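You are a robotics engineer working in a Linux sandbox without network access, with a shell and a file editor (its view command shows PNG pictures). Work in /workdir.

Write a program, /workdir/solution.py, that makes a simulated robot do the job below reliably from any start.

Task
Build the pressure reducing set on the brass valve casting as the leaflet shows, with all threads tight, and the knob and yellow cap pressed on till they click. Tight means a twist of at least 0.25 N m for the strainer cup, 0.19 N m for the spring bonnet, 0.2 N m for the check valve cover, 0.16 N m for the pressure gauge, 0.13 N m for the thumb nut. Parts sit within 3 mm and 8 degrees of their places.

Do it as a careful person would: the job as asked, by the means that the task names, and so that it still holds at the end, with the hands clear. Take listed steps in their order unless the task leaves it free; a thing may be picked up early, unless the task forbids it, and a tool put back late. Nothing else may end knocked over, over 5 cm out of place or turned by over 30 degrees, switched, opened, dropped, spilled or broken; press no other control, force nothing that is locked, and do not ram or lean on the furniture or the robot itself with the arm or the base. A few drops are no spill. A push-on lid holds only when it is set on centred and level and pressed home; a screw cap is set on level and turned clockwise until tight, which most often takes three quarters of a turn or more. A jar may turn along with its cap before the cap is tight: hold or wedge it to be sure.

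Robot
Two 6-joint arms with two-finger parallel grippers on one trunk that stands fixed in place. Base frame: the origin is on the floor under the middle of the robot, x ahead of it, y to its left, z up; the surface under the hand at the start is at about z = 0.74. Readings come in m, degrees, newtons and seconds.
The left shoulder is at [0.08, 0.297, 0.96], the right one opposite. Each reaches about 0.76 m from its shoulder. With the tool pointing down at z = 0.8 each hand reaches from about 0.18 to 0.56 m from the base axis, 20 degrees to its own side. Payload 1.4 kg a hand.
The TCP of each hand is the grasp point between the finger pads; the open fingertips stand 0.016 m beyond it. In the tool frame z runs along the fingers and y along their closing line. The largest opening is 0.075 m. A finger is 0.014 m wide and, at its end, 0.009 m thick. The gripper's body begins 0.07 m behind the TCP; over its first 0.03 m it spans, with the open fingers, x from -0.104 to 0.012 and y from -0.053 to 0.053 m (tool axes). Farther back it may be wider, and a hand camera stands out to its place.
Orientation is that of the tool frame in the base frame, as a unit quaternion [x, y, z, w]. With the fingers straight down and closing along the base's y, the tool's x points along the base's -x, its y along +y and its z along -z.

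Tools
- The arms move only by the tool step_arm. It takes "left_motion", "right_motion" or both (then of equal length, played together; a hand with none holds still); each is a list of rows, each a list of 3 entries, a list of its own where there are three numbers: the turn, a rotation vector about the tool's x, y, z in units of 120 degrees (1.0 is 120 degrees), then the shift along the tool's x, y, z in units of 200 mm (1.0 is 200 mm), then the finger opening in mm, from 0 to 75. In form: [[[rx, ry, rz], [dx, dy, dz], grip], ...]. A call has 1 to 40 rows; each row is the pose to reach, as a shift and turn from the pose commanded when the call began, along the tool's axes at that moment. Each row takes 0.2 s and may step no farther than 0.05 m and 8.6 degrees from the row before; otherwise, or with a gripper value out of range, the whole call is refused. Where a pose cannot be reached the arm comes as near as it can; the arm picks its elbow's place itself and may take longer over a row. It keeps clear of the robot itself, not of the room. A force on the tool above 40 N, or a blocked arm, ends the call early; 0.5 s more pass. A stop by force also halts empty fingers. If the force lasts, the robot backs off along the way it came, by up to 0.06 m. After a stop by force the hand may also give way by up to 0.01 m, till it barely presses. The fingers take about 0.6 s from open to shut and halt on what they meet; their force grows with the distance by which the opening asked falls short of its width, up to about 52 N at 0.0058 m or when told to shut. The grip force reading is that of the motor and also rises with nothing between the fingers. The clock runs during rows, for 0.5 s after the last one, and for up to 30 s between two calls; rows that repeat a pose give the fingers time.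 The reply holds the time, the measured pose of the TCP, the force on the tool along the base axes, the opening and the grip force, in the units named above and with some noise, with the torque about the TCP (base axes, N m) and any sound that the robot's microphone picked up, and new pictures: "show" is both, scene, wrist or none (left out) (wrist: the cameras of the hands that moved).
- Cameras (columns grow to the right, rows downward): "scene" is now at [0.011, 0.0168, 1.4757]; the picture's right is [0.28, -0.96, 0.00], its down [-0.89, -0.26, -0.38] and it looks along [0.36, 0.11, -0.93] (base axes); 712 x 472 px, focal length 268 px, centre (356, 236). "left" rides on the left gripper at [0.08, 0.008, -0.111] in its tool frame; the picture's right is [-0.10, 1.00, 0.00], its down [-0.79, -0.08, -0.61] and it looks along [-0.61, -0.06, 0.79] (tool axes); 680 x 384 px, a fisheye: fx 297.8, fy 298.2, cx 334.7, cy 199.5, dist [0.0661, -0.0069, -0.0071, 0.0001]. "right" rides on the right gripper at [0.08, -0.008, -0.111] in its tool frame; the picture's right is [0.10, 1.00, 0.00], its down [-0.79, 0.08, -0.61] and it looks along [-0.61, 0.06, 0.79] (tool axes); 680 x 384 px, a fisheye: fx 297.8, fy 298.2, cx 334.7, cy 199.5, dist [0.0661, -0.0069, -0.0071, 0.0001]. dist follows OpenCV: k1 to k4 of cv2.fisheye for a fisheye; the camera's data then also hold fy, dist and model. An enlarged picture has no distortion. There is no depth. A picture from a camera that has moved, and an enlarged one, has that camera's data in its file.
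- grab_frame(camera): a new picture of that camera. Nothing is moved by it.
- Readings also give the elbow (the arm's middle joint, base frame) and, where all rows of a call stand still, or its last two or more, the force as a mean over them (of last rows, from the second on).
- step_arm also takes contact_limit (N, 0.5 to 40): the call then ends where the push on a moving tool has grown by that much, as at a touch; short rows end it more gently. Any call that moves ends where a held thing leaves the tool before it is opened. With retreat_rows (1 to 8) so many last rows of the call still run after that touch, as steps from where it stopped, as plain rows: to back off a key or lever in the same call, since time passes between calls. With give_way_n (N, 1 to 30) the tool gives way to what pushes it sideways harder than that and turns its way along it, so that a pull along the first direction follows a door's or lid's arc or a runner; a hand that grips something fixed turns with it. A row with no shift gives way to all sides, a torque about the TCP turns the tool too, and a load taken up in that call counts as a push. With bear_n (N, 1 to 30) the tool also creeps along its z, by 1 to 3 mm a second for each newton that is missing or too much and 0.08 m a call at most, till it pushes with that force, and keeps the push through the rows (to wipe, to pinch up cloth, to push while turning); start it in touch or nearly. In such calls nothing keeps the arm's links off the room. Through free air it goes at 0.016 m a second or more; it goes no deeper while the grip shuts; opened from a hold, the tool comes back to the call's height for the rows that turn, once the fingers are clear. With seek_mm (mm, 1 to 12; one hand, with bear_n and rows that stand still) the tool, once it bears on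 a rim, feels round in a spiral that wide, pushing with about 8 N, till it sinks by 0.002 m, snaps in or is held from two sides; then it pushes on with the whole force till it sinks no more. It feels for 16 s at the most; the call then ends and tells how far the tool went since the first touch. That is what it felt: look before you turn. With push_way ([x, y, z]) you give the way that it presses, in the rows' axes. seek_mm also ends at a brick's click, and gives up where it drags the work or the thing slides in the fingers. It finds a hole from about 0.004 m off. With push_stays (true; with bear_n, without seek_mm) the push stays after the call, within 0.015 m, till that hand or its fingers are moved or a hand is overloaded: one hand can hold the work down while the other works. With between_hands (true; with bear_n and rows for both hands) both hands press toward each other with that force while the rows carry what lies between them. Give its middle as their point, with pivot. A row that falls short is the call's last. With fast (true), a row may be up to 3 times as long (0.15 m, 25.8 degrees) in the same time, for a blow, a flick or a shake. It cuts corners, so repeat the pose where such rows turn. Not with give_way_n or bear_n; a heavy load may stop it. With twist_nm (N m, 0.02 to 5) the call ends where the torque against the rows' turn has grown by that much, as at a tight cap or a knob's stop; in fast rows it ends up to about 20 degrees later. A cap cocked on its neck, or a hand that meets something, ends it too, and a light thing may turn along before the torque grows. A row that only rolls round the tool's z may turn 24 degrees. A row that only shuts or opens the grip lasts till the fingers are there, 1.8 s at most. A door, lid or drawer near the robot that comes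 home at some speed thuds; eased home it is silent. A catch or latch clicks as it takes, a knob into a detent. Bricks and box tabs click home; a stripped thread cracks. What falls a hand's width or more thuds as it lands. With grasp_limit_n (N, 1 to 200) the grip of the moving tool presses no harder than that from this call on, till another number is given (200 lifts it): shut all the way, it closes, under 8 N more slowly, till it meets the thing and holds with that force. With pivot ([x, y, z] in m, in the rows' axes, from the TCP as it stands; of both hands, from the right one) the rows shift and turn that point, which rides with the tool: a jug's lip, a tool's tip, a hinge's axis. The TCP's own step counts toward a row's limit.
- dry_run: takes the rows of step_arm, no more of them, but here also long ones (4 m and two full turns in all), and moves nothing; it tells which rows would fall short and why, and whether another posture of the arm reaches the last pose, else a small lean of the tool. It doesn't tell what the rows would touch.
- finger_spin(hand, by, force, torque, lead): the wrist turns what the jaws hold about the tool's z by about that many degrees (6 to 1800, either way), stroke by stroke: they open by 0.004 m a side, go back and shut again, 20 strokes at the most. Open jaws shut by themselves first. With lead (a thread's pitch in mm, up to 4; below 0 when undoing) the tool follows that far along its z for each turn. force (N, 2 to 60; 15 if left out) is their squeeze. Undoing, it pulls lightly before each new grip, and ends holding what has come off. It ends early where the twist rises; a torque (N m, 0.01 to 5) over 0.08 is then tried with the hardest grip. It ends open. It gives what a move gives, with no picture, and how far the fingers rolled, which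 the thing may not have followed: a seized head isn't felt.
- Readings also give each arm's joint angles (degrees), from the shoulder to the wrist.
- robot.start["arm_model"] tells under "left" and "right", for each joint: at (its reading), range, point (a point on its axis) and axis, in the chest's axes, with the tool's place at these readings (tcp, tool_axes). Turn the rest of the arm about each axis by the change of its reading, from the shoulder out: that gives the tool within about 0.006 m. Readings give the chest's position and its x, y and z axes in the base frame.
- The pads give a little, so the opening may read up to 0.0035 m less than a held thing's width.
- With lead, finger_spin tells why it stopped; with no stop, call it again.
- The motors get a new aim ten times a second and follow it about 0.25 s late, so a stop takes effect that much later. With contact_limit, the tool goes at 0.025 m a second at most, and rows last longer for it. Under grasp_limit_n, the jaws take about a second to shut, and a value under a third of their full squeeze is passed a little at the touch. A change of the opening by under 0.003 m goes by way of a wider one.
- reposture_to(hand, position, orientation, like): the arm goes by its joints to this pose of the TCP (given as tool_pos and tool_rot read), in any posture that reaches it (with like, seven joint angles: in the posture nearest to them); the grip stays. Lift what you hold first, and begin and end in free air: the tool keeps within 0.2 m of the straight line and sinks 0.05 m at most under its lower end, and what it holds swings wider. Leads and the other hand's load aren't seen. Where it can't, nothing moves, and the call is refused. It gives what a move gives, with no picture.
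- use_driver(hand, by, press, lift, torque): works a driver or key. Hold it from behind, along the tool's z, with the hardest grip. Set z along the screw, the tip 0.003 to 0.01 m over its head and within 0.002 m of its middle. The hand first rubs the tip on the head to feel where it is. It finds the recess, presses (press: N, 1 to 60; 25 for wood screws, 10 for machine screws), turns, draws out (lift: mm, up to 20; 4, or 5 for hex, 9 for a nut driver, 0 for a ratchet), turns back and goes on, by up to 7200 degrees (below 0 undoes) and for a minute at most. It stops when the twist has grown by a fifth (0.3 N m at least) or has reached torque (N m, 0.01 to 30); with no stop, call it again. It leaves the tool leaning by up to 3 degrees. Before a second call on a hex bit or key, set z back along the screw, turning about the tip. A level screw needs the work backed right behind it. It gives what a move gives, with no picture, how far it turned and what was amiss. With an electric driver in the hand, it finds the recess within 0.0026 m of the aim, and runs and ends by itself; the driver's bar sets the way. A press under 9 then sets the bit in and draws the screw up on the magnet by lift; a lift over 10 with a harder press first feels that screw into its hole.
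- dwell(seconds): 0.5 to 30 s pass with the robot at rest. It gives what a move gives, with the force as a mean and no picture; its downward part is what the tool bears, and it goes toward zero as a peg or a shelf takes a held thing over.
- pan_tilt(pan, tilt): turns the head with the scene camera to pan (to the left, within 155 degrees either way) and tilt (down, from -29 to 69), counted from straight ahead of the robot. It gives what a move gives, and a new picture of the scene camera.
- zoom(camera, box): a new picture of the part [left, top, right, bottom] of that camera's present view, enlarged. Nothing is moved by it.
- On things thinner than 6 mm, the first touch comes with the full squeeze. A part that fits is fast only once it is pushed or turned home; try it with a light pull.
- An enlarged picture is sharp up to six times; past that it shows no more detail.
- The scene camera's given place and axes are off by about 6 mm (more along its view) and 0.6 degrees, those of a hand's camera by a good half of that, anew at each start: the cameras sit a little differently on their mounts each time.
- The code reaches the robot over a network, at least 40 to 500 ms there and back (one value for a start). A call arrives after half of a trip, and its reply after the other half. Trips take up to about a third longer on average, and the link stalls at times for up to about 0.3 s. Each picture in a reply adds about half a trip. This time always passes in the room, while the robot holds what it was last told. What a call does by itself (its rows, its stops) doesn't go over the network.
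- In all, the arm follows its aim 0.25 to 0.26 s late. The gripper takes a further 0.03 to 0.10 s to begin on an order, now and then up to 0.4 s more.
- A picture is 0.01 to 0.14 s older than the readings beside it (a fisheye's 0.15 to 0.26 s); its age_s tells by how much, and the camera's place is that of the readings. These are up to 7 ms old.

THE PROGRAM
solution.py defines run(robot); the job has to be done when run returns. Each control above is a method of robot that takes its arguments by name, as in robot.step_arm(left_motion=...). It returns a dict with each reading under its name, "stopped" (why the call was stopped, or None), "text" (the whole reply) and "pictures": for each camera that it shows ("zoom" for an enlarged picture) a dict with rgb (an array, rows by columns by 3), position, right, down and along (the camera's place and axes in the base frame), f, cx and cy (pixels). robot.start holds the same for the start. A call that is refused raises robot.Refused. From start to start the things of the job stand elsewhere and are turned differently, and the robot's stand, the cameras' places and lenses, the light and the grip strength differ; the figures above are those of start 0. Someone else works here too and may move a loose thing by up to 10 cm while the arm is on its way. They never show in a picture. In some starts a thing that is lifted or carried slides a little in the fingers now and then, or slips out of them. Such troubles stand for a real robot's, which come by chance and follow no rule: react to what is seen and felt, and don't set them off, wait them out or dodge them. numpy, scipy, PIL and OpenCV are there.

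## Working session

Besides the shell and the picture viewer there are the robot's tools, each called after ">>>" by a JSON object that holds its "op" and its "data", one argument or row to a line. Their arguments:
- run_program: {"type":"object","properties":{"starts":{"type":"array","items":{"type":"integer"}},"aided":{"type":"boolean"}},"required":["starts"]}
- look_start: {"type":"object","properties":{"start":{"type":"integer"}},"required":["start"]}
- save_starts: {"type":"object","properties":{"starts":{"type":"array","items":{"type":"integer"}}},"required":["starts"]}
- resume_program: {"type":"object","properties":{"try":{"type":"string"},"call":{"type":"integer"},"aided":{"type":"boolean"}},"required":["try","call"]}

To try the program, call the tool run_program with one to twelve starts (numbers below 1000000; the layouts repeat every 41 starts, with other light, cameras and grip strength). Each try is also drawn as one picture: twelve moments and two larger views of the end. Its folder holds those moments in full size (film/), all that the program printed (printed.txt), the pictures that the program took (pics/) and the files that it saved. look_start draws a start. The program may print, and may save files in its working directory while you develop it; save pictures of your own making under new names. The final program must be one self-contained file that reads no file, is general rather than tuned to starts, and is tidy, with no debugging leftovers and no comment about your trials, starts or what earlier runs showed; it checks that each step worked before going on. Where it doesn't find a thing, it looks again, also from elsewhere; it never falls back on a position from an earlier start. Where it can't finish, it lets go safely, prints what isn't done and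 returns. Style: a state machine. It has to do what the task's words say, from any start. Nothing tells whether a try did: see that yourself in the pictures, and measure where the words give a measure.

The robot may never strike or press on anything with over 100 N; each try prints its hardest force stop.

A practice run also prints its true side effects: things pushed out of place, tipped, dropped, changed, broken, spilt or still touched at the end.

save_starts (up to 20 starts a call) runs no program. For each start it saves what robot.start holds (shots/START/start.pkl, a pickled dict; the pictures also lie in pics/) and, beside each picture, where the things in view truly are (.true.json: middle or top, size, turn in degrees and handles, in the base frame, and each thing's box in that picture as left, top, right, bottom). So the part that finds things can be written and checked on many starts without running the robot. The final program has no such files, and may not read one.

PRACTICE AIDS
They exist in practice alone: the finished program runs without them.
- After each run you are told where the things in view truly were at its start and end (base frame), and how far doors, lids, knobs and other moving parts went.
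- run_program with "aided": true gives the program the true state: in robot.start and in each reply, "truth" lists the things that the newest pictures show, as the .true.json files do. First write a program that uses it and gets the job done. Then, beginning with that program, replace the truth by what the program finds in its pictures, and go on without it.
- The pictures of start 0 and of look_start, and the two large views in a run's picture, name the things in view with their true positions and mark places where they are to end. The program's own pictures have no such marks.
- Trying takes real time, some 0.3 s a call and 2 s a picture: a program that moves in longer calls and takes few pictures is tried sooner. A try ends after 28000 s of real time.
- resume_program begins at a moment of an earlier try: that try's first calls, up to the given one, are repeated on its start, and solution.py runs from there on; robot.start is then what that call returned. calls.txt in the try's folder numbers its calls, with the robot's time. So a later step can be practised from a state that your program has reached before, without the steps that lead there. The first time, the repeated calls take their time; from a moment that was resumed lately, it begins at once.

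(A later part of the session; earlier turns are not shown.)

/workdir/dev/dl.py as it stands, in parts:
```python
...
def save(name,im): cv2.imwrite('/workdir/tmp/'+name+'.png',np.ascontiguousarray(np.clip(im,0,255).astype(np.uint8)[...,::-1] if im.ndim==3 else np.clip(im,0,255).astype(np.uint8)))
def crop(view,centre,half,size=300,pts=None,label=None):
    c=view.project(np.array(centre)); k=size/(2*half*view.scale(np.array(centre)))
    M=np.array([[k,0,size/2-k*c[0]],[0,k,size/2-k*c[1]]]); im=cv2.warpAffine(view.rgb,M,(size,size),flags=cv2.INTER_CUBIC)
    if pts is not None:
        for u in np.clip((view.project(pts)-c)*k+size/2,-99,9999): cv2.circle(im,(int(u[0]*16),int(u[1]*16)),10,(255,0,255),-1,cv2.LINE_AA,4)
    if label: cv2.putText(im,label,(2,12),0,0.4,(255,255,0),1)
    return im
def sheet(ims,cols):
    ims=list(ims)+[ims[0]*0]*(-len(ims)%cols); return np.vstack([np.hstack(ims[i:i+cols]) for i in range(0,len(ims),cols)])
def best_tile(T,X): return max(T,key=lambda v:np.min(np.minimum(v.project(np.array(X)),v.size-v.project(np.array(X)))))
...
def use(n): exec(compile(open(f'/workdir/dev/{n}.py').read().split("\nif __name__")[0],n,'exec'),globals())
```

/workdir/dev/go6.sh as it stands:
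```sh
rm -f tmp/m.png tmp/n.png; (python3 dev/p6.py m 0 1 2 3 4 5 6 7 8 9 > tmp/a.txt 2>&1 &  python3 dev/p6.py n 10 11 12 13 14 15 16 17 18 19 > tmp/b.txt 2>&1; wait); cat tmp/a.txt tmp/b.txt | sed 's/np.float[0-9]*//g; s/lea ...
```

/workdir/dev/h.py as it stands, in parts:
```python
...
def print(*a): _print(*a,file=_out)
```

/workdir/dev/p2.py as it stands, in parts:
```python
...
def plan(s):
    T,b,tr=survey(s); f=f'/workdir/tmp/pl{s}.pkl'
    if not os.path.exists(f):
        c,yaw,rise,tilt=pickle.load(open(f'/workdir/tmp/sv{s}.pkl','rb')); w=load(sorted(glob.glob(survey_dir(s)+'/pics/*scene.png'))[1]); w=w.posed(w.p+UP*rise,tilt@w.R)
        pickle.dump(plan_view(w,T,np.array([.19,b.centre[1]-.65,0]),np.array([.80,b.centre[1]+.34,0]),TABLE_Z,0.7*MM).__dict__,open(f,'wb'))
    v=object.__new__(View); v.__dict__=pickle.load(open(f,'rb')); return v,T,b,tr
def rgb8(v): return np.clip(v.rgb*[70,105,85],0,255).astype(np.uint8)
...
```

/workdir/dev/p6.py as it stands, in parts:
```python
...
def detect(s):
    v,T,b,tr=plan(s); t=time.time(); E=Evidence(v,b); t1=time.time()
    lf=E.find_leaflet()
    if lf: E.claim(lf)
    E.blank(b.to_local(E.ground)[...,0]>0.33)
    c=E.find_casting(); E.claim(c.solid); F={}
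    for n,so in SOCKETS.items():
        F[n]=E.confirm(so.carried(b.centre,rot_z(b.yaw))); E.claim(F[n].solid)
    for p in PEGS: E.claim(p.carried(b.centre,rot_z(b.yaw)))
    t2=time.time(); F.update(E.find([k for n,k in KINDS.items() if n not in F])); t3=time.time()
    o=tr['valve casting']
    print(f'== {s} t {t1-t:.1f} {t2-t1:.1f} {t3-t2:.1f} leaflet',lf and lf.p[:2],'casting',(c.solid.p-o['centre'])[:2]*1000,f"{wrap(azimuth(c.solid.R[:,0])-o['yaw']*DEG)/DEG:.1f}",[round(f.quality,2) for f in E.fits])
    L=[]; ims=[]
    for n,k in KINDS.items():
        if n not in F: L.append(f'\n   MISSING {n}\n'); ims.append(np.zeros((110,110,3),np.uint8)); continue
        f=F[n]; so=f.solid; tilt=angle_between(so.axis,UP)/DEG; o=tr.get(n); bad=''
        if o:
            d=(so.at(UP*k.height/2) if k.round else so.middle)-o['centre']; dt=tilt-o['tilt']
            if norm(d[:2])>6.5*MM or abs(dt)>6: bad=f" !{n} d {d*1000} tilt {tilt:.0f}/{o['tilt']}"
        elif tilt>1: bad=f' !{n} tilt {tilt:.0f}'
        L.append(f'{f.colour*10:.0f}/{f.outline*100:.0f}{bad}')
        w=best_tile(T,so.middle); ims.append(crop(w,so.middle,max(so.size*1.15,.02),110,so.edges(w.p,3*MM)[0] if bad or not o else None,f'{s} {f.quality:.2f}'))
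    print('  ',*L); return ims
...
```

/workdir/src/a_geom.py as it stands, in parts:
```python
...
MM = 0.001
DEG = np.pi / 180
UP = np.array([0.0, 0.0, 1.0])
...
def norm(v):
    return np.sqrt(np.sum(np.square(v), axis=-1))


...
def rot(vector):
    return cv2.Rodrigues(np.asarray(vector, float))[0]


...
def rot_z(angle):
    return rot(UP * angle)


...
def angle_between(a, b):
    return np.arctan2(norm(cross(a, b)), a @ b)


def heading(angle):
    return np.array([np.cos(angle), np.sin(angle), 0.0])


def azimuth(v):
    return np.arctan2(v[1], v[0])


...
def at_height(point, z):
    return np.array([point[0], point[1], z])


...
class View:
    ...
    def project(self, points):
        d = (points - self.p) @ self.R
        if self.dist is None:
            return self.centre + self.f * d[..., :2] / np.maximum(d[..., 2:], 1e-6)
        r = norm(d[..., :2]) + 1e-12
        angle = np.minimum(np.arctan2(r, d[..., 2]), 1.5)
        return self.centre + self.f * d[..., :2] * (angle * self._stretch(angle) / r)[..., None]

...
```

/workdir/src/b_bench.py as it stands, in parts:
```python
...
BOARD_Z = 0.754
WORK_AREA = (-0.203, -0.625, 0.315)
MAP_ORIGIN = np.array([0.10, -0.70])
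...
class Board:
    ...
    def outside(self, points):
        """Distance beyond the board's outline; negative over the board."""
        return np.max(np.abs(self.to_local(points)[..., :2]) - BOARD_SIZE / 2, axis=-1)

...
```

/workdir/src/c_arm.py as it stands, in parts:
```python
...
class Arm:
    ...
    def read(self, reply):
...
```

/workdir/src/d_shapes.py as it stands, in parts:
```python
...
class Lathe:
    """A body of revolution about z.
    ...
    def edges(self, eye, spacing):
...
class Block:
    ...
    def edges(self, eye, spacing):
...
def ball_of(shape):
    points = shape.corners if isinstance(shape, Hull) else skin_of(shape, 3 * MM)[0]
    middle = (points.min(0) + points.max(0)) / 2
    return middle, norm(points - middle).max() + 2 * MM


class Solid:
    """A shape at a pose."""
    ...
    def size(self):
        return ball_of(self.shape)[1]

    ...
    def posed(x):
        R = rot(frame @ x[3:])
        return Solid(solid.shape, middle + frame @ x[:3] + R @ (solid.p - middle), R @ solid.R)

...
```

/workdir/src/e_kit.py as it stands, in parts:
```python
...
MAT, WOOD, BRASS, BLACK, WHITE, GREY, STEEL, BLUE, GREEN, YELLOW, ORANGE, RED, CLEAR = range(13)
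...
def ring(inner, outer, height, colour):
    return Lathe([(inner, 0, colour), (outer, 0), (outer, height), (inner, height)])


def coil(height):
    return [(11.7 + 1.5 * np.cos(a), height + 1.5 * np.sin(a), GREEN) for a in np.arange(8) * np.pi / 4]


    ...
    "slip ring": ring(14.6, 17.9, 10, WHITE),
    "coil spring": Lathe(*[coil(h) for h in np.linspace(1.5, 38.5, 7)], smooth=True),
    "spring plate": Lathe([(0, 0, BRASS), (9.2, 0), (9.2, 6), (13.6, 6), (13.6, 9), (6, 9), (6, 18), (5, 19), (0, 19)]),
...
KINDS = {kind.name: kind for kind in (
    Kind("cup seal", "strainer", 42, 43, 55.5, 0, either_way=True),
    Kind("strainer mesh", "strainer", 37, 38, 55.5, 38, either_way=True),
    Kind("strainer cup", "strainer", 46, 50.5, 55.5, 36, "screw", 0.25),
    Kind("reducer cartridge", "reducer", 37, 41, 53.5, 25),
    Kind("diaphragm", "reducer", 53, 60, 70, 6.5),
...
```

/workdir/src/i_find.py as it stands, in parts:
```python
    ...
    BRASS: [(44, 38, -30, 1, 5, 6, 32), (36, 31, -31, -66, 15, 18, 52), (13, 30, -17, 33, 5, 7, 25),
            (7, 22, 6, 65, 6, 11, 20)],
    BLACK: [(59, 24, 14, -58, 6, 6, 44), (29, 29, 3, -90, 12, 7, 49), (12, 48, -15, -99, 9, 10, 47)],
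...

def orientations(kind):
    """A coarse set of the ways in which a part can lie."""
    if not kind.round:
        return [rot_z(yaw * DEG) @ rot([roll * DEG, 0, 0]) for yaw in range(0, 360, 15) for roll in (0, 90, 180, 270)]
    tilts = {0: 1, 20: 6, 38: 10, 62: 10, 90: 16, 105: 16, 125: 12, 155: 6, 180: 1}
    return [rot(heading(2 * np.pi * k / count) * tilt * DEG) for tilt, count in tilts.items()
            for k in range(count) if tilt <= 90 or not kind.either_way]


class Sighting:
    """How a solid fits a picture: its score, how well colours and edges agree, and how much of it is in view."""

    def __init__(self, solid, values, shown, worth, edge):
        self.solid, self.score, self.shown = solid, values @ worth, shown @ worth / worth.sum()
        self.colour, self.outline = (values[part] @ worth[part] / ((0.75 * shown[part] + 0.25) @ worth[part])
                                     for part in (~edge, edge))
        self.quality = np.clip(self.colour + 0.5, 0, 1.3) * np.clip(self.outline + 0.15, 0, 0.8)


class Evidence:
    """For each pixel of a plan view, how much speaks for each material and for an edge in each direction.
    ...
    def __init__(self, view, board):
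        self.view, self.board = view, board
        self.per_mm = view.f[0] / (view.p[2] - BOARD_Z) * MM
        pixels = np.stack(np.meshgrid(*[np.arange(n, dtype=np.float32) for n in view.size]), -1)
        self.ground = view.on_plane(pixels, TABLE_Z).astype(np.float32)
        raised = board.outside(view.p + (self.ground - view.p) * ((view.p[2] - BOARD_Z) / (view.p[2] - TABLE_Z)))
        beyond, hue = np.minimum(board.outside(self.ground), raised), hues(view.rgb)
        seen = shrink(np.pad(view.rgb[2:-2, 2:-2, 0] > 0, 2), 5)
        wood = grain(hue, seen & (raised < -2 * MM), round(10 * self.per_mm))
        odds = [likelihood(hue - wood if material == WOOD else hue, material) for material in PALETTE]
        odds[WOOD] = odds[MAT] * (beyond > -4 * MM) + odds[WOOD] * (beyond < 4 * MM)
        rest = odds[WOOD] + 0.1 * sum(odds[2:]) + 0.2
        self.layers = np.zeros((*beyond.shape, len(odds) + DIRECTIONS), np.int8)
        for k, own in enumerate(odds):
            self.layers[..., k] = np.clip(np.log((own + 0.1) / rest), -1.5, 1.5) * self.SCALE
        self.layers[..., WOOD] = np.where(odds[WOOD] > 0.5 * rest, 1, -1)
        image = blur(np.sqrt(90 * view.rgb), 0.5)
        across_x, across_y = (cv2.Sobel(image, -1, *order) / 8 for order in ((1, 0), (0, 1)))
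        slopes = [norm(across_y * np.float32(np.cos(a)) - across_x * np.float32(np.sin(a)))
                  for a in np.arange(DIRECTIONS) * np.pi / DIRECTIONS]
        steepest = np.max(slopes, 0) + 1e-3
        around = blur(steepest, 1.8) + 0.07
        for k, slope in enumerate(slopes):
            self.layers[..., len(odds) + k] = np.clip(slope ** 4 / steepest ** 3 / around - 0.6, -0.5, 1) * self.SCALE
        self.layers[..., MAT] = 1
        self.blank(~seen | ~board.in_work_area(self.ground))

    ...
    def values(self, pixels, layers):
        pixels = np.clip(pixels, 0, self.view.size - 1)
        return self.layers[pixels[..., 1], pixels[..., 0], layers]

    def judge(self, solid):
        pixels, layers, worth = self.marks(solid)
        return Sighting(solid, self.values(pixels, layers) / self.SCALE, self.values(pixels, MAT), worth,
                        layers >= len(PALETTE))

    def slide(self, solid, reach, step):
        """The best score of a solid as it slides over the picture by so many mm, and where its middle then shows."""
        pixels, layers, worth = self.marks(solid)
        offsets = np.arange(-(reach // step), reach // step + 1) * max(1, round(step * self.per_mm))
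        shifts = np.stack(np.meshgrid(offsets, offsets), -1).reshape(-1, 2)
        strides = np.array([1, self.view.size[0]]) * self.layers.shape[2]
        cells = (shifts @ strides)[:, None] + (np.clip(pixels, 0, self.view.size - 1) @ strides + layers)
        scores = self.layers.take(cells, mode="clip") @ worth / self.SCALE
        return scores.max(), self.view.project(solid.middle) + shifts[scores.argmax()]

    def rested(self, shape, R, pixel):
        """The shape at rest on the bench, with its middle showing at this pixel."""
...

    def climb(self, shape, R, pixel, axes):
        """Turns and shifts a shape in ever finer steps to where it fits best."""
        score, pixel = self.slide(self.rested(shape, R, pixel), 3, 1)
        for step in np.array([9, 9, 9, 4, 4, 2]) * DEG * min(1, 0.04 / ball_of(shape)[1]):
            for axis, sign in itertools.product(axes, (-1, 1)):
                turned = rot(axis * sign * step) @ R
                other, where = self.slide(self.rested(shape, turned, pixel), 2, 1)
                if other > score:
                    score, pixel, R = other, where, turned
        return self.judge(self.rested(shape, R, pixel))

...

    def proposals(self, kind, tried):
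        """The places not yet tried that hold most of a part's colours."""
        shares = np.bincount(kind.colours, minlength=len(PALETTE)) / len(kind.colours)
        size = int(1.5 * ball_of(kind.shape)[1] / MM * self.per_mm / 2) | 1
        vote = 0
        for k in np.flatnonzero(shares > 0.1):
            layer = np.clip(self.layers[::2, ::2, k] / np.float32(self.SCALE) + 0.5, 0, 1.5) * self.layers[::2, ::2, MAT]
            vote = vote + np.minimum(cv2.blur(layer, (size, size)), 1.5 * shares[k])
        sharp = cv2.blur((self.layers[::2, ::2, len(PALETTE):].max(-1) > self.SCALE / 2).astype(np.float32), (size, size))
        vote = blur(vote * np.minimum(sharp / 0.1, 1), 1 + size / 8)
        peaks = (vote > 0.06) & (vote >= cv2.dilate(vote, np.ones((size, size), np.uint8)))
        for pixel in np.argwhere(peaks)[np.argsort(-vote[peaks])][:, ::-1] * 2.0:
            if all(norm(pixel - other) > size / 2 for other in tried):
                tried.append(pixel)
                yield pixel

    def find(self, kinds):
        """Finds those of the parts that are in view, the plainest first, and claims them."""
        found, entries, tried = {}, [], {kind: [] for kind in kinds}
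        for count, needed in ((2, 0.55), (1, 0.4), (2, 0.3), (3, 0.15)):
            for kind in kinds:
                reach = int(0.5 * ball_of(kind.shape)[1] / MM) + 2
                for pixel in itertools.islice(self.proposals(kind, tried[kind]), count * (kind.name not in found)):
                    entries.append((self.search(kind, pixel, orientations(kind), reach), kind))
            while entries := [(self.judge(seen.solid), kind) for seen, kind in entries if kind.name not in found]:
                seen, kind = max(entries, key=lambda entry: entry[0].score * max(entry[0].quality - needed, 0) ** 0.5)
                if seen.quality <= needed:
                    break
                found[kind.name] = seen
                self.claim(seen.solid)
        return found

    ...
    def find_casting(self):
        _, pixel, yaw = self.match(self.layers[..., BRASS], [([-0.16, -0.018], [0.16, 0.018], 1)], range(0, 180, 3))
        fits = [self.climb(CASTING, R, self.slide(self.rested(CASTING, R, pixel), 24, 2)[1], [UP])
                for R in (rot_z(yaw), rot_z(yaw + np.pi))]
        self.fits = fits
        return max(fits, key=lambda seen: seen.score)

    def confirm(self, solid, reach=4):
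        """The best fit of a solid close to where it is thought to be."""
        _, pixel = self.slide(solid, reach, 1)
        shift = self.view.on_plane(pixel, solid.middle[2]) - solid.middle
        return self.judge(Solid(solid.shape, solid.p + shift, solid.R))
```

View /workdir/tmp/n.png

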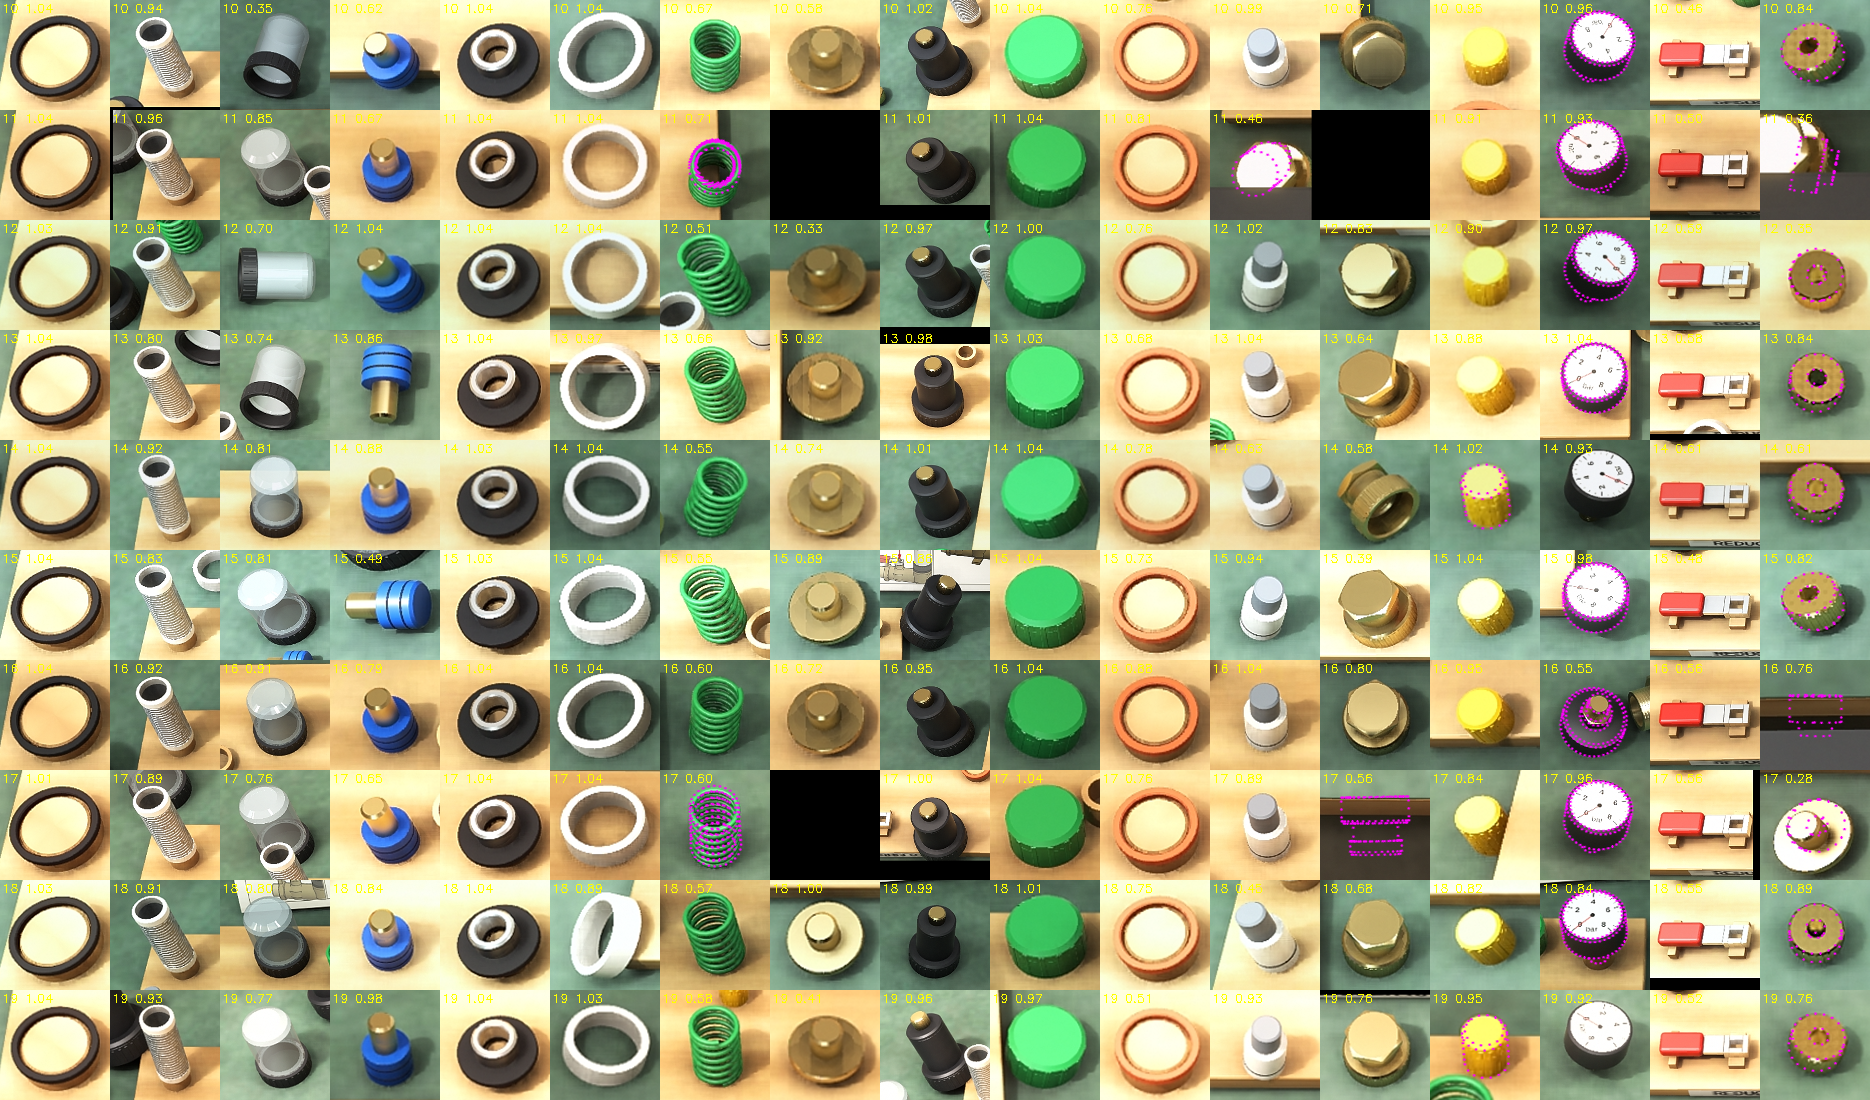

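```bash
cd /workdir && python3 - <<'E'
import re
s=open('src/i_find.py').read()
s=s.replace("(7, 22, 6, 65, 6, 11, 20)],","(12, 21, 9, 80, 6, 10, 30)],")
a=s.index('def orientations'); b=s.index('class Sighting')
s=s[:a]+'''def tipped(tilts):
    """Turns that tip a round part by these angles, in a coarse ring of directions."""
    return [rot(heading(around) * tilt) for tilt in tilts
            for around in np.linspace(0, 2 * np.pi, 1 + int(15 * abs(np.sin(tilt))), endpoint=False)]


@lru_cache(maxsize=None)
def rests(kind):
    """The ways in which a part can lie on level ground."""
    if not kind.round:
        return [rot_z(yaw * DEG) @ rot([roll * DEG, 0, 0]) for yaw in range(0, 360, 15) for roll in (0, 90, 180, 270)]
    outline = np.r_[kind.shape.starts, kind.shape.starts * [-1, 1]]
    hull = outline[cv2.convexHull(np.float32(outline / MM), returnPoints=False).ravel()]
    tilts = {round(abs(azimuth(side)), 3) for side in np.roll(hull, -1, 0) - hull if norm(side) > 6 * MM}
    return tipped(sorted(tilt for tilt in tilts if tilt < 1.6 or not kind.either_way))


'''+s[b:]
a=s.index('    def climb'); b=s.index('    def proposals')
s=s[:a]+'''    def climb(self, shape, R, pixel, free=False):
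        """Shifts a shape and turns it, about the vertical or freely, to where it fits best."""
        score, pixel = self.slide(self.rested(shape, R, pixel), 3, 1)
        step = min(8 * DEG, 5 * MM / ball_of(shape)[1]) if free or not isinstance(shape, Lathe) or abs(R[2, 2]) < 0.99 else 0
        while step > 0.8 * MM / ball_of(shape)[1]:
            was = score
            for axis, sign in itertools.product(R.T[:2] if free else [UP], (-1, 1)):
                turned = rot(axis * sign * step) @ R
                other, where = self.slide(self.rested(shape, turned, pixel), 2, 1)
                if other > score:
                    score, pixel, R = other, where, turned
            step *= 0.9 if score > was else 0.5
        score, pixel = self.slide(self.rested(shape, R, pixel), 1, 0.5)
        return self.judge(self.rested(shape, R, pixel))

    def sweep(self, shape, turns, pixel, reach, count):
        """The few best, and well distinct, among these turns of a shape, each with its pixel."""
        trials = [(*self.slide(self.rested(shape, R, pixel), reach, max(1.5, reach / 6)), R) for R in turns]
        axes, kept = np.s_[:, 2:] if isinstance(shape, Lathe) else np.s_[:], []
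        for _, where, R in sorted(trials, key=lambda trial: -trial[0]):
            if len(kept) < count and all(np.abs(R - other)[axes].max() > 0.5 for other, _ in kept):
                kept.append((R, where))
        return kept

    def search(self, kind, pixel, reach):
        """The best fit of a part within so many mm of a pixel; it lies level unless it plainly leans on something."""
        shape = kind.shape
        starts = self.sweep(shape, rests(kind), pixel, reach, 3)
        if kind.round and all(R[2, 2] < 0.99 for R, _ in starts):
            starts += self.sweep(shape, [np.eye(3)], pixel, reach, 1)
        fits = [self.climb(shape, R, where) for R, where in starts]
        level = max(fits, key=lambda seen: seen.score + abs(seen.score) * 0.04 * (seen.solid.axis[2] > 0.99))
        if not kind.round:
            return level
        pixel = self.view.project(level.solid.middle)
        propped = abs(self.board.outside(level.solid.middle)) < kind.diameter / 2 + 8 * MM
        starts = [(level.solid.R, pixel)] + self.sweep(shape, tipped(np.radians([20, 40]) if propped else []), pixel, 6, 1)
        leaning = max((self.climb(shape, R, where, True) for R, where in starts), key=lambda seen: seen.score)
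        plain = leaning.score - level.score > abs(level.score) * (0.06 if propped else 0.25)
        return leaning if plain and angle_between(leaning.solid.axis, level.solid.axis) > 8 * DEG else level

'''+s[b:]
s=s.replace("self.search(kind, pixel, orientations(kind), reach)","self.search(kind, pixel, reach)").replace("24, 2)[1], [UP])","24, 2)[1])")
s=s.replace("np.arange(-(reach // step), reach // step + 1) * max(1, round(step * self.per_mm))","np.arange(-int(reach / step), int(reach / step) + 1) * max(1, round(step * self.per_mm))")
open('src/i_find.py','w').write(s)
s=open('src/b_bench.py').read().replace("WORK_AREA = (-0.203","WORK_AREA = (-0.197"); open('src/b_bench.py','w').write(s)
s=open('src/e_kit.py').read().replace('''Lathe(*[coil(h) for h in np.linspace(1.5, 38.5, 7)], smooth=True)''','ring(10.2, 13.2, 40, GREEN)'); open('src/e_kit.py','w').write(s)
E
python3 -c "
exec(open('dev/dl.py').read())
for k in KINDS.values(): print(k.name,sorted({round(np.arccos(np.clip(R[2,2],-1,1))/DEG) for R in rests(k)}),len(rests(k)))"; sh dev/go6.sh
```

```text
cup seal [0] 1
strainer mesh [0, 90] 16
strainer cup [0, 90, 93, 115, 180] 46
reducer cartridge [0, 90, 108, 180] 32
diaphragm [0, 131, 180] 14
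slip ring [0, 90] 16
coil spring [0, 90] 16
spring plate [0, 54, 130, 180] 27
spring bonnet [0, 90, 99, 133, 180] 44
setting knob [0, 90, 180] 17
fibre washer [0] 1
check valve [0, 90, 103, 180] 32
check valve cover [0, 90, 105, 180] 32
test point cap [0, 90, 180] 17
pressure gauge [0, 61, 90, 180] 31
stop lever [0, 90, 180] 96
thumb nut [0, 90, 180] 17
== 0 t 2.8 2.7 10.5 [(0.19), (0.68)]
   10/76 7/56 12/50 8/70 10/65 10/67 10/49 14/50 9/33 14/66 12/51 6/66 
   MISSING check valve cover
 12/66 5/54 7/26 8/70
== 1 t 2.6 2.4 7.6 [(0.7), (0.2)]
   8/68 6/53 11/53 7/69 9/68 6/77 7/53 11/51 13/68 13/66 10/42 6/51 12/44 2/62 7/63 8/25 10/48
== 2 t 2.7 2.3 10.2 [(0.17), (0.69)]
   10/71 9/54 14/51 5/59 10/64 11/77 11/37 11/59 12/61 14/74 13/46 8/68 -1/47 13/66 10/60 10/28 2/21 !thumb nut tilt 119
== 3 t 2.6 2.3 8.5 [(0.2), (0.65)]
   10/71 10/58 14/44 5/55 !reducer cartridge d [-1.81 -7.33 -0.5 ] tilt 180/0 10/67 10/82 12/51 !coil spring d [6.57 3.06 0.  ] tilt 0/0 5/36 13/56 13/69 13/49 6/37 
   MISSING check valve cover
 12/61 10/51 11/27 9/42
== 4 t 2.8 2.0 6.6 [(0.14), (0.64)]
   8/71 10/56 11/50 7/55 10/65 10/87 9/44 8/68 12/46 13/63 13/49 5/60 13/49 10/67 11/74 7/25 8/58
== 5 t 2.6 2.2 8.2 [(0.18), (0.7)]
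   7/75 7/53 13/44 9/64 10/60 7/91 8/42 0/39 12/63 13/74 10/46 11/46 !check valve d [ 0.49 -0.69  0.24] tilt 103/90 10/42 12/61 12/63 8/28 10/51
== 6 t 2.5 1.8 7.1 [(0.21), (0.67)]
   10/76 8/58 11/56 9/67 11/70 9/91 10/35 9/35 13/66 14/78 12/48 8/69 12/49 14/74 10/52 7/31 10/44
== 7 t 2.6 1.6 6.7 [(0.67), (0.21)]
   8/73 9/50 13/46 4/68 10/72 11/73 9/37 14/49 13/66 14/73 12/45 7/66 12/40 13/45 9/51 8/34 1/50
== 8 t 2.5 1.7 6.5 [(0.16), (0.7)]
   10/72 9/51 9/51 6/61 10/65 8/57 8/41 7/44 13/66 11/63 12/49 8/61 11/38 13/65 11/56 9/30 6/43
== 9 t 2.2 1.5 5.7 [(0.63), (0.18)]
   9/75 9/55 13/51 6/71 11/68 6/64 8/45 6/42 13/68 13/62 12/46 8/66 10/33 13/68 12/64 11/26 9/50
== 10 t 2.9 2.9 9.6 [(0.18), (0.68)]
   9/74 11/57 13/39 3/61 10/69 9/81 9/58 5/43 13/64 11/75 14/43 8/61 12/36 13/58 12/59 10/20 9/49
== 11 t 2.6 1.8 9.2 [(0.2), (0.63)]
   9/72 9/59 14/51 4/62 10/68 10/70 10/50 
   MISSING spring plate
 13/62 14/68 14/47 7/19 !check valve d [-169.28  144.55  -22.  ] tilt 90/0 
   MISSING check valve cover
 13/55 10/56 10/24 4/28 !thumb nut tilt 90
== 12 t 2.6 2.3 7.7 [(0.2), (0.65)]
   8/71 7/59 13/33 8/70 9/69 10/77 10/36 1/39 12/59 13/62 13/43 8/71 8/49 12/54 10/60 10/30 -0/47 !thumb nut tilt 27
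== 13 t 2.7 2.5 6.2 [(0.67), (0.19)]
   9/71 7/53 13/41 9/49 10/69 7/63 !slip ring d [-1.05 -0.49  1.9 ] tilt 25/32 8/58 14/56 12/60 14/63 8/39 8/65 7/37 7/56 8/79 8/30 11/50
== 14 t 2.3 1.8 6.1 [(0.66), (0.2)]
   8/70 9/56 10/47 6/64 10/64 8/85 11/47 12/42 12/63 13/67 12/45 4/53 10/25 13/63 11/57 9/32 5/48
== 15 t 2.8 1.9 8.6 [(0.63), (0.11)]
   8/76 9/49 12/47 4/40 !reducer cartridge d [ 0.42  1.71 -0.27] tilt 99/90 9/65 9/86 6/55 14/54 13/51 11/76 13/41 8/57 3/36 12/68 10/61 7/25 8/48
== 16 t 2.5 2.1 6.3 [(0.17), (0.66)]
   10/73 9/56 8/55 5/66 10/67 9/84 10/46 7/43 14/58 14/67 12/53 9/75 13/47 12/58 10/26 !pressure gauge tilt 180 9/28 
   MISSING thumb nut
== 17 t 2.5 2.2 9.7 [(0.67), (0.22)]
   8/76 9/54 13/43 3/65 9/68 10/72 11/38 3/11 !spring plate d [ 237.9  -229.03   17.22] tilt 60/0 11/62 11/70 12/43 7/58 
   MISSING check valve cover
 9/50 8/60 7/31 0/31
== 18 t 2.4 2.0 6.1 [(0.18), (0.65)]
   8/71 9/55 11/47 5/70 9/67 10/55 8/49 7/67 12/61 12/63 11/42 2/52 13/38 5/71 9/50 7/30 12/53
== 19 t 2.4 1.5 6.4 [(0.21), (0.64)]
   8/70 9/57 13/44 9/60 8/66 8/87 7/47 2/40 13/63 14/60 4/41 7/64 13/44 12/57 9/56 7/29 7/47
```

View /workdir/tmp/m.png

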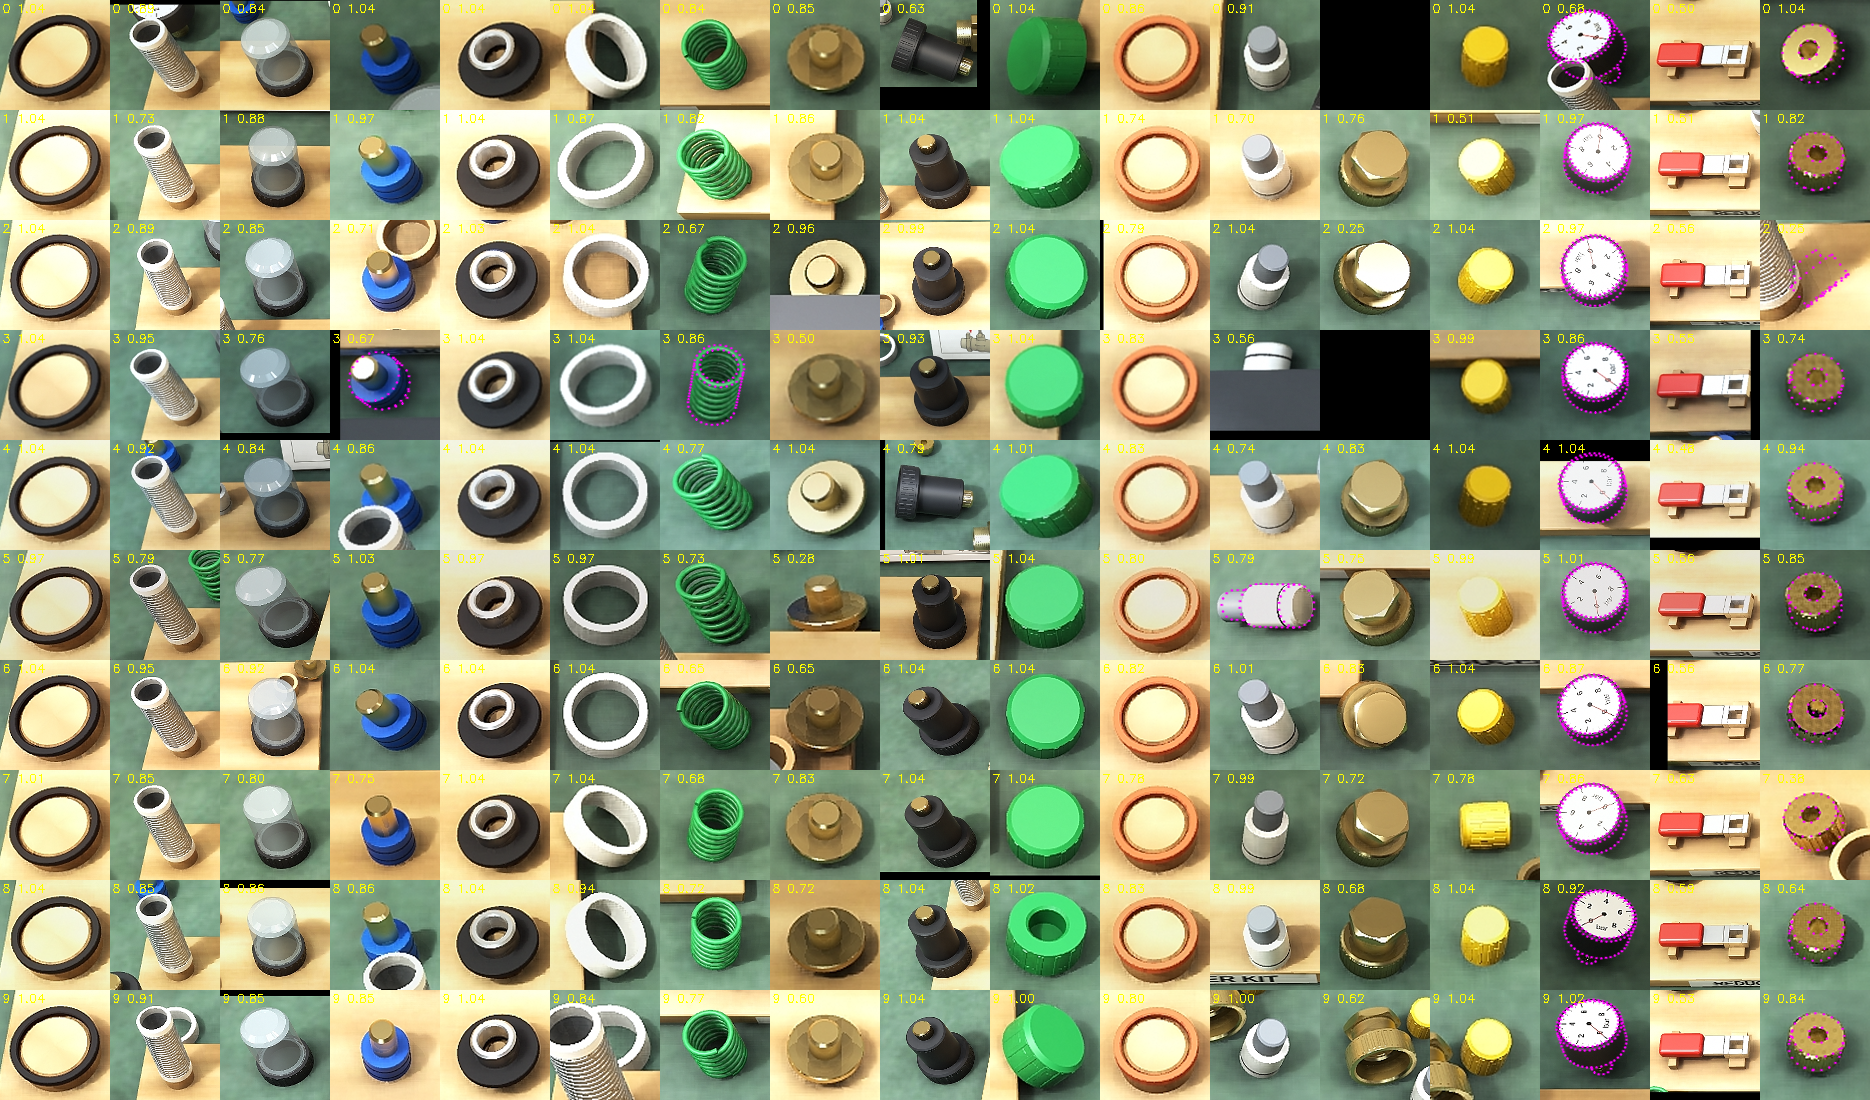

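```bash
cd /workdir && rm -f tmp/m.png && cat > dev/p8.py <<'E'
exec(open("/workdir/dev/dl.py").read()); use("p2")
ims=[]
for s in (16,17,11,3):
    v,T,b,tr=plan(s); ims.append(cv2.resize(rgb8(v)[:700][::-1,::-1],None,fx=.66,fy=.66,interpolation=cv2.INTER_AREA))
top=sheet(ims,2); row=[]
for s,n in ((0,'check valve cover'),(17,'check valve cover'),(17,'spring plate'),(11,'check valve cover'),(2,'check valve cover'),(12,'spring plate')):
    v,T,b,tr=plan(s); X=tr[n]['centre']; E=Evidence(v,b); w=best_tile(T,X); k=KINDS[n]
    f=E.confirm(Solid(k.shape,at_height(X,tr[n]['foot_top_z'][0])),7); print(s,n,f.colour,f.outline,f.quality,f.score,[round(norm(p-v.project(X))) for p in itertools.islice(E.proposals(k,[]),25)])
    u=v.posed(v.p,v.R); u.rgb=np.clip(E.layers[...,[BRASS,WHITE,YELLOW]].astype(int)*2+128,0,255).astype(np.uint8)
    row+= [crop(w,X,.03,155),crop(u,X,.03,155)]
row=np.hstack(row); save('m',np.vstack([top[:,:row.shape[1]],row[:,:top.shape[1]]]))
E
python3 dev/p8.py
```

```text
0 check valve cover -0.3903768584846212 0.3815476190476189 0.058269919865019774 250.60459920912987 [419, 506, 620, 338, 326, 282, 236, 486, 259, 344, 489, 416, 298, 225, 279, 418, 451, 415, 342, 504, 581, 451, 522, 391, 2]
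17 check valve cover -0.685258152601712 0.35565476190476186 0.0 -89.70867556855082 [839, 743, 671, 602, 762, 699, 939, 730, 862, 500, 539, 83, 593, 103, 33, 103, 203, 146, 215, 315, 300, 689, 322, 434, 377]
17 spring plate -0.39201359446447787 0.5996231155778895 0.08094910575759556 358.40381613411006 [809, 670, 602, 505, 542, 536, 774, 716, 933, 757, 862, 501, 582, 624, 86, 6, 158, 193, 78, 99, 174, 248, 390, 302, 280]
11 check valve cover -0.5168212935028779 0.42814371257485034 0.0 139.43059961274267 [793, 866, 985, 715, 806, 759, 638, 959, 1161, 839, 803, 892, 319, 936, 672, 1053, 23, 794, 996, 1062, 515, 437, 295, 115, 359]
2 check valve cover -0.09174185085683527 0.4692965779467681 0.25283287468324317 740.0071241430936 [182, 190, 284, 200, 235, 496, 651, 511, 12, 554, 603, 524, 815, 627, 797, 718, 892, 775, 500, 657, 536, 626, 729, 648, 683]
12 spring plate 0.10832770395157897 0.4306872037914692 0.3532481133965271 490.4067765273154 [736, 879, 796, 632, 687, 420, 454, 363, 637, 385, 276, 377, 4, 550, 547, 204, 635, 262, 709, 298, 372, 327, 305, 268, 279]
```

View /workdir/tmp/m.png

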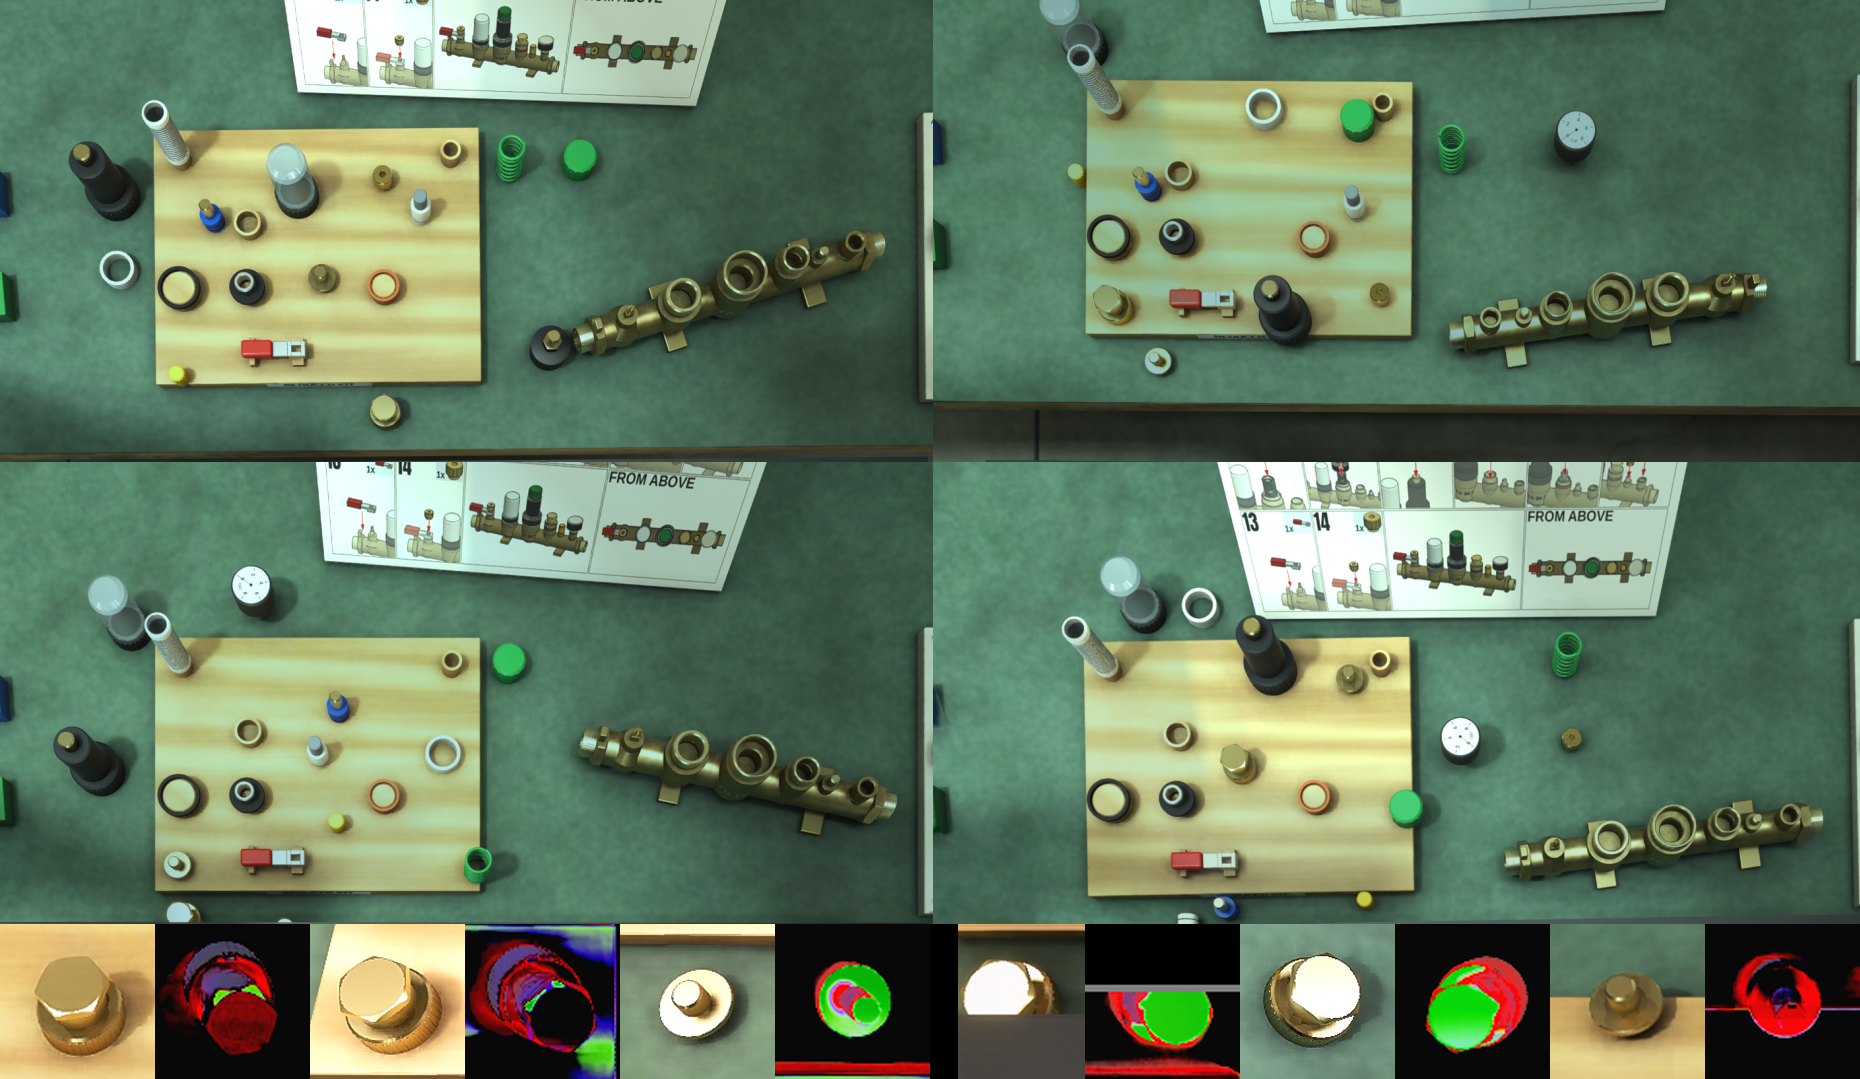

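```bash
cd /workdir && python3 - <<'E'
s=open('src/i_find.py').read()
s=s.replace('''        self.layers = np.zeros((*beyond.shape''','''        odds[BRASS] = odds[BRASS] + 0.3 * odds[WHITE] + 0.6 * odds[WOOD] * (raised < -2 * MM)
        self.layers = np.zeros((*beyond.shape''')
s=s.replace('''        self.layers[..., MAT] = 1
''','''        rim = (np.abs(raised) < 1.5 * MM) | (np.abs(beyond) < 1.5 * MM)
        self.layers[rim, len(odds):] = np.minimum(self.layers[rim, len(odds):], 0.25 * self.SCALE)
        self.layers[..., MAT] = 1
''')
s=s.replace("np.float32(self.SCALE) + 0.5, 0, 1.5)","np.float32(self.SCALE) + 0.9, 0, 1.5)")
s=s.replace("np.clip(self.colour + 0.5, 0, 1.3) * np.clip(self.outline + 0.15, 0, 0.8)","np.clip(self.colour + 0.9, 0, 1.7) * np.clip(self.outline, 0, 0.7)")
s=s.replace("((2, 0.55), (1, 0.4), (2, 0.3), (3, 0.15))","((2, 0.55), (1, 0.4), (3, 0.3), (3, 0.22))")
open('src/i_find.py','w').write(s)
s=open('dev/p6.py').read()
s=s.replace("L.append(f'{f.colour*10:.0f}/{f.outline*100:.0f}{bad}')","L.append(f'{f.quality*100:.0f}'+(f'({f.shown:.1f})' if f.shown<.85 else '')+bad)")
open('dev/p6.py','w').write(s)
E
sh dev/go6.sh
```

```text
== 0 t 2.9 2.7 9.7 [(0.0), (0.63)]
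   119 91 87 119 111 106 84 85 56 108 87 102 37 113 75(0.8) 42 119
== 1 t 2.3 1.8 6.6 [(0.66), (0.0)]
   116 77 90 112 116 104 85 78 114 112 71 75 74 66 103 42 82
== 2 t 2.4 2.1 7.1 [(0.0), (0.64)]
   119 88 86 86(0.8) 110 119 62 100(0.5) 104 119 78 116 73 113 99 48 28(0.5) !thumb nut tilt 94
== 3 t 2.7 2.5 6.7 [(0.02), (0.6)]
   118 98 74 101 114 119 87 !coil spring d [6.57 3.06 0.  ] tilt 0/0 61 94 112 83 55(0.2) 32 89 87 46 71
== 4 t 2.7 1.9 6.6 [(0.0), (0.58)]
   117 94 84 90(0.7) 111 119 75 116 78 107 83 81 83 113 119 40 98
== 5 t 2.2 1.3 7.1 [(0.0), (0.66)]
   113 82 73 109 101 113 70 37 103 118 79 78 !check valve d [ 0.49 -0.69  0.24] tilt 103/90 69 104 107 48 86
== 6 t 2.3 1.4 6.6 [(0.02), (0.62)]
   119 97 95 115 119 119 47 53 112 119 82 115 77 119 83 50 75
== 7 t 2.4 1.7 6.3 [(0.63), (0.02)]
   116 84 79 102 119 119 63 83 112 119 76 107 69 77 80 57 57
== 8 t 2.6 1.5 5.2 [(0.0), (0.65)]
   119 85 87 94(0.8) 110 88 64 75 108 107 83 103 64 111 95 51 65
== 9 t 2.7 1.7 6.8 [(0.57), (0.0)]
   119 92 86 109 116 94(0.4) 67 71 116 105 79 110 56 115 108 44 84
== 10 t 2.7 2.8 9.2 [(0.0), (0.63)]
   119 94 66 73 117 119 98 73 106 119 74 104 67 99 100 34 84
== 11 t 2.7 1.7 7.9 [(0.0), (0.58)]
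   119 97 86 94 115 119 83 88 106 115 81 94 53(0.6) 94 96 40 
   MISSING thumb nut
== 12 t 2.3 2.1 6.0 [(0.01), (0.59)]
   118 94 55 119 118 118 61 54 101 106 73 117 83 92 102 52 51 !thumb nut tilt 22
== 13 t 2.6 2.1 7.1 [(0.63), (0.0)]
   119 83 70 84 117 91 !slip ring d [-0.37 -0.49  1.9 ] tilt 25/32 97 91 102 107 65 110 61 92 118 51 85
== 14 t 2.8 1.8 7.3 [(0.61), (0.01)]
   119 95 80 107 109 119 80 72 107 113 76 70 43 108 96 54 61
== 15 t 2.6 1.8 7.3 [(0.57), (0.0)]
   119 81 81 57 110 119 81 92 86(0.7) 119 70 98 54 115 92 40 82
== 16 t 2.8 2.0 5.6 [(0.0), (0.61)]
   119 94 93 101 114 119 78 73 99 114 90 119 80 96 45 !pressure gauge tilt 180 48 28(0.3) !thumb nut tilt 72
== 17 t 2.7 2.2 9.4 [(0.62), (0.04)]
   116 90 73(0.8) 95 115 119 65 89 101 118 74 94 29 85 100 50 30 !thumb nut tilt 23
== 18 t 2.5 2.0 6.4 [(0.0), (0.59)]
   117 93 78(0.8) 110 114 89 83 112 104 106 72 56 64 95 81(0.7) 49 90
== 19 t 2.5 1.7 5.4 [(0.02), (0.55)]
   119 94 75 102 113 118 76 60 107 101 53 98 74 92 95 45 77
```

```bash
cd /workdir && rm -f tmp/m.png && cat > dev/p8.py <<'E'
exec(open("/workdir/dev/dl.py").read()); use("p2")
row=[]; k=KINDS['thumb nut']
for s,uv in ((16,(383,177)),(17,(1380-933,293)),(12,None),(2,None)):
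    v,T,b,tr=plan(s); E=Evidence(v,b)
    if uv: px=np.array([v.size[0]-uv[0]/.66,700-uv[1]/.66])
    else: row.append(cv2.resize(rgb8(v)[:700][::-1,::-1],(600,300),interpolation=cv2.INTER_AREA)); continue
    f=E.search(k,px,8); X=f.solid.middle; w=best_tile(T,X); print(s,f.colour,f.outline,f.quality,f.solid.axis)
    f=E.climb(k.shape,np.eye(3),v.project(X)); print(s,f.colour,f.outline,f.quality,f.solid.axis)
    row+=[crop(w,X,.02,300,f.solid.edges(w.p,2*MM)[0])]
save('m',np.hstack(row))
E
python3 dev/p8.py
```

```text
16 -0.3672620257717961 0.4968181818181818 0.2646739117415577 [0. 0. 1.]
16 -0.3672620257717961 0.4968181818181818 0.2646739117415577 [0. 0. 1.]
17 -0.16729634166189913 0.3609090909090909 0.26443941123656917 [0. 0. 1.]
17 -0.16729634166189913 0.3609090909090909 0.26443941123656917 [0. 0. 1.]
```

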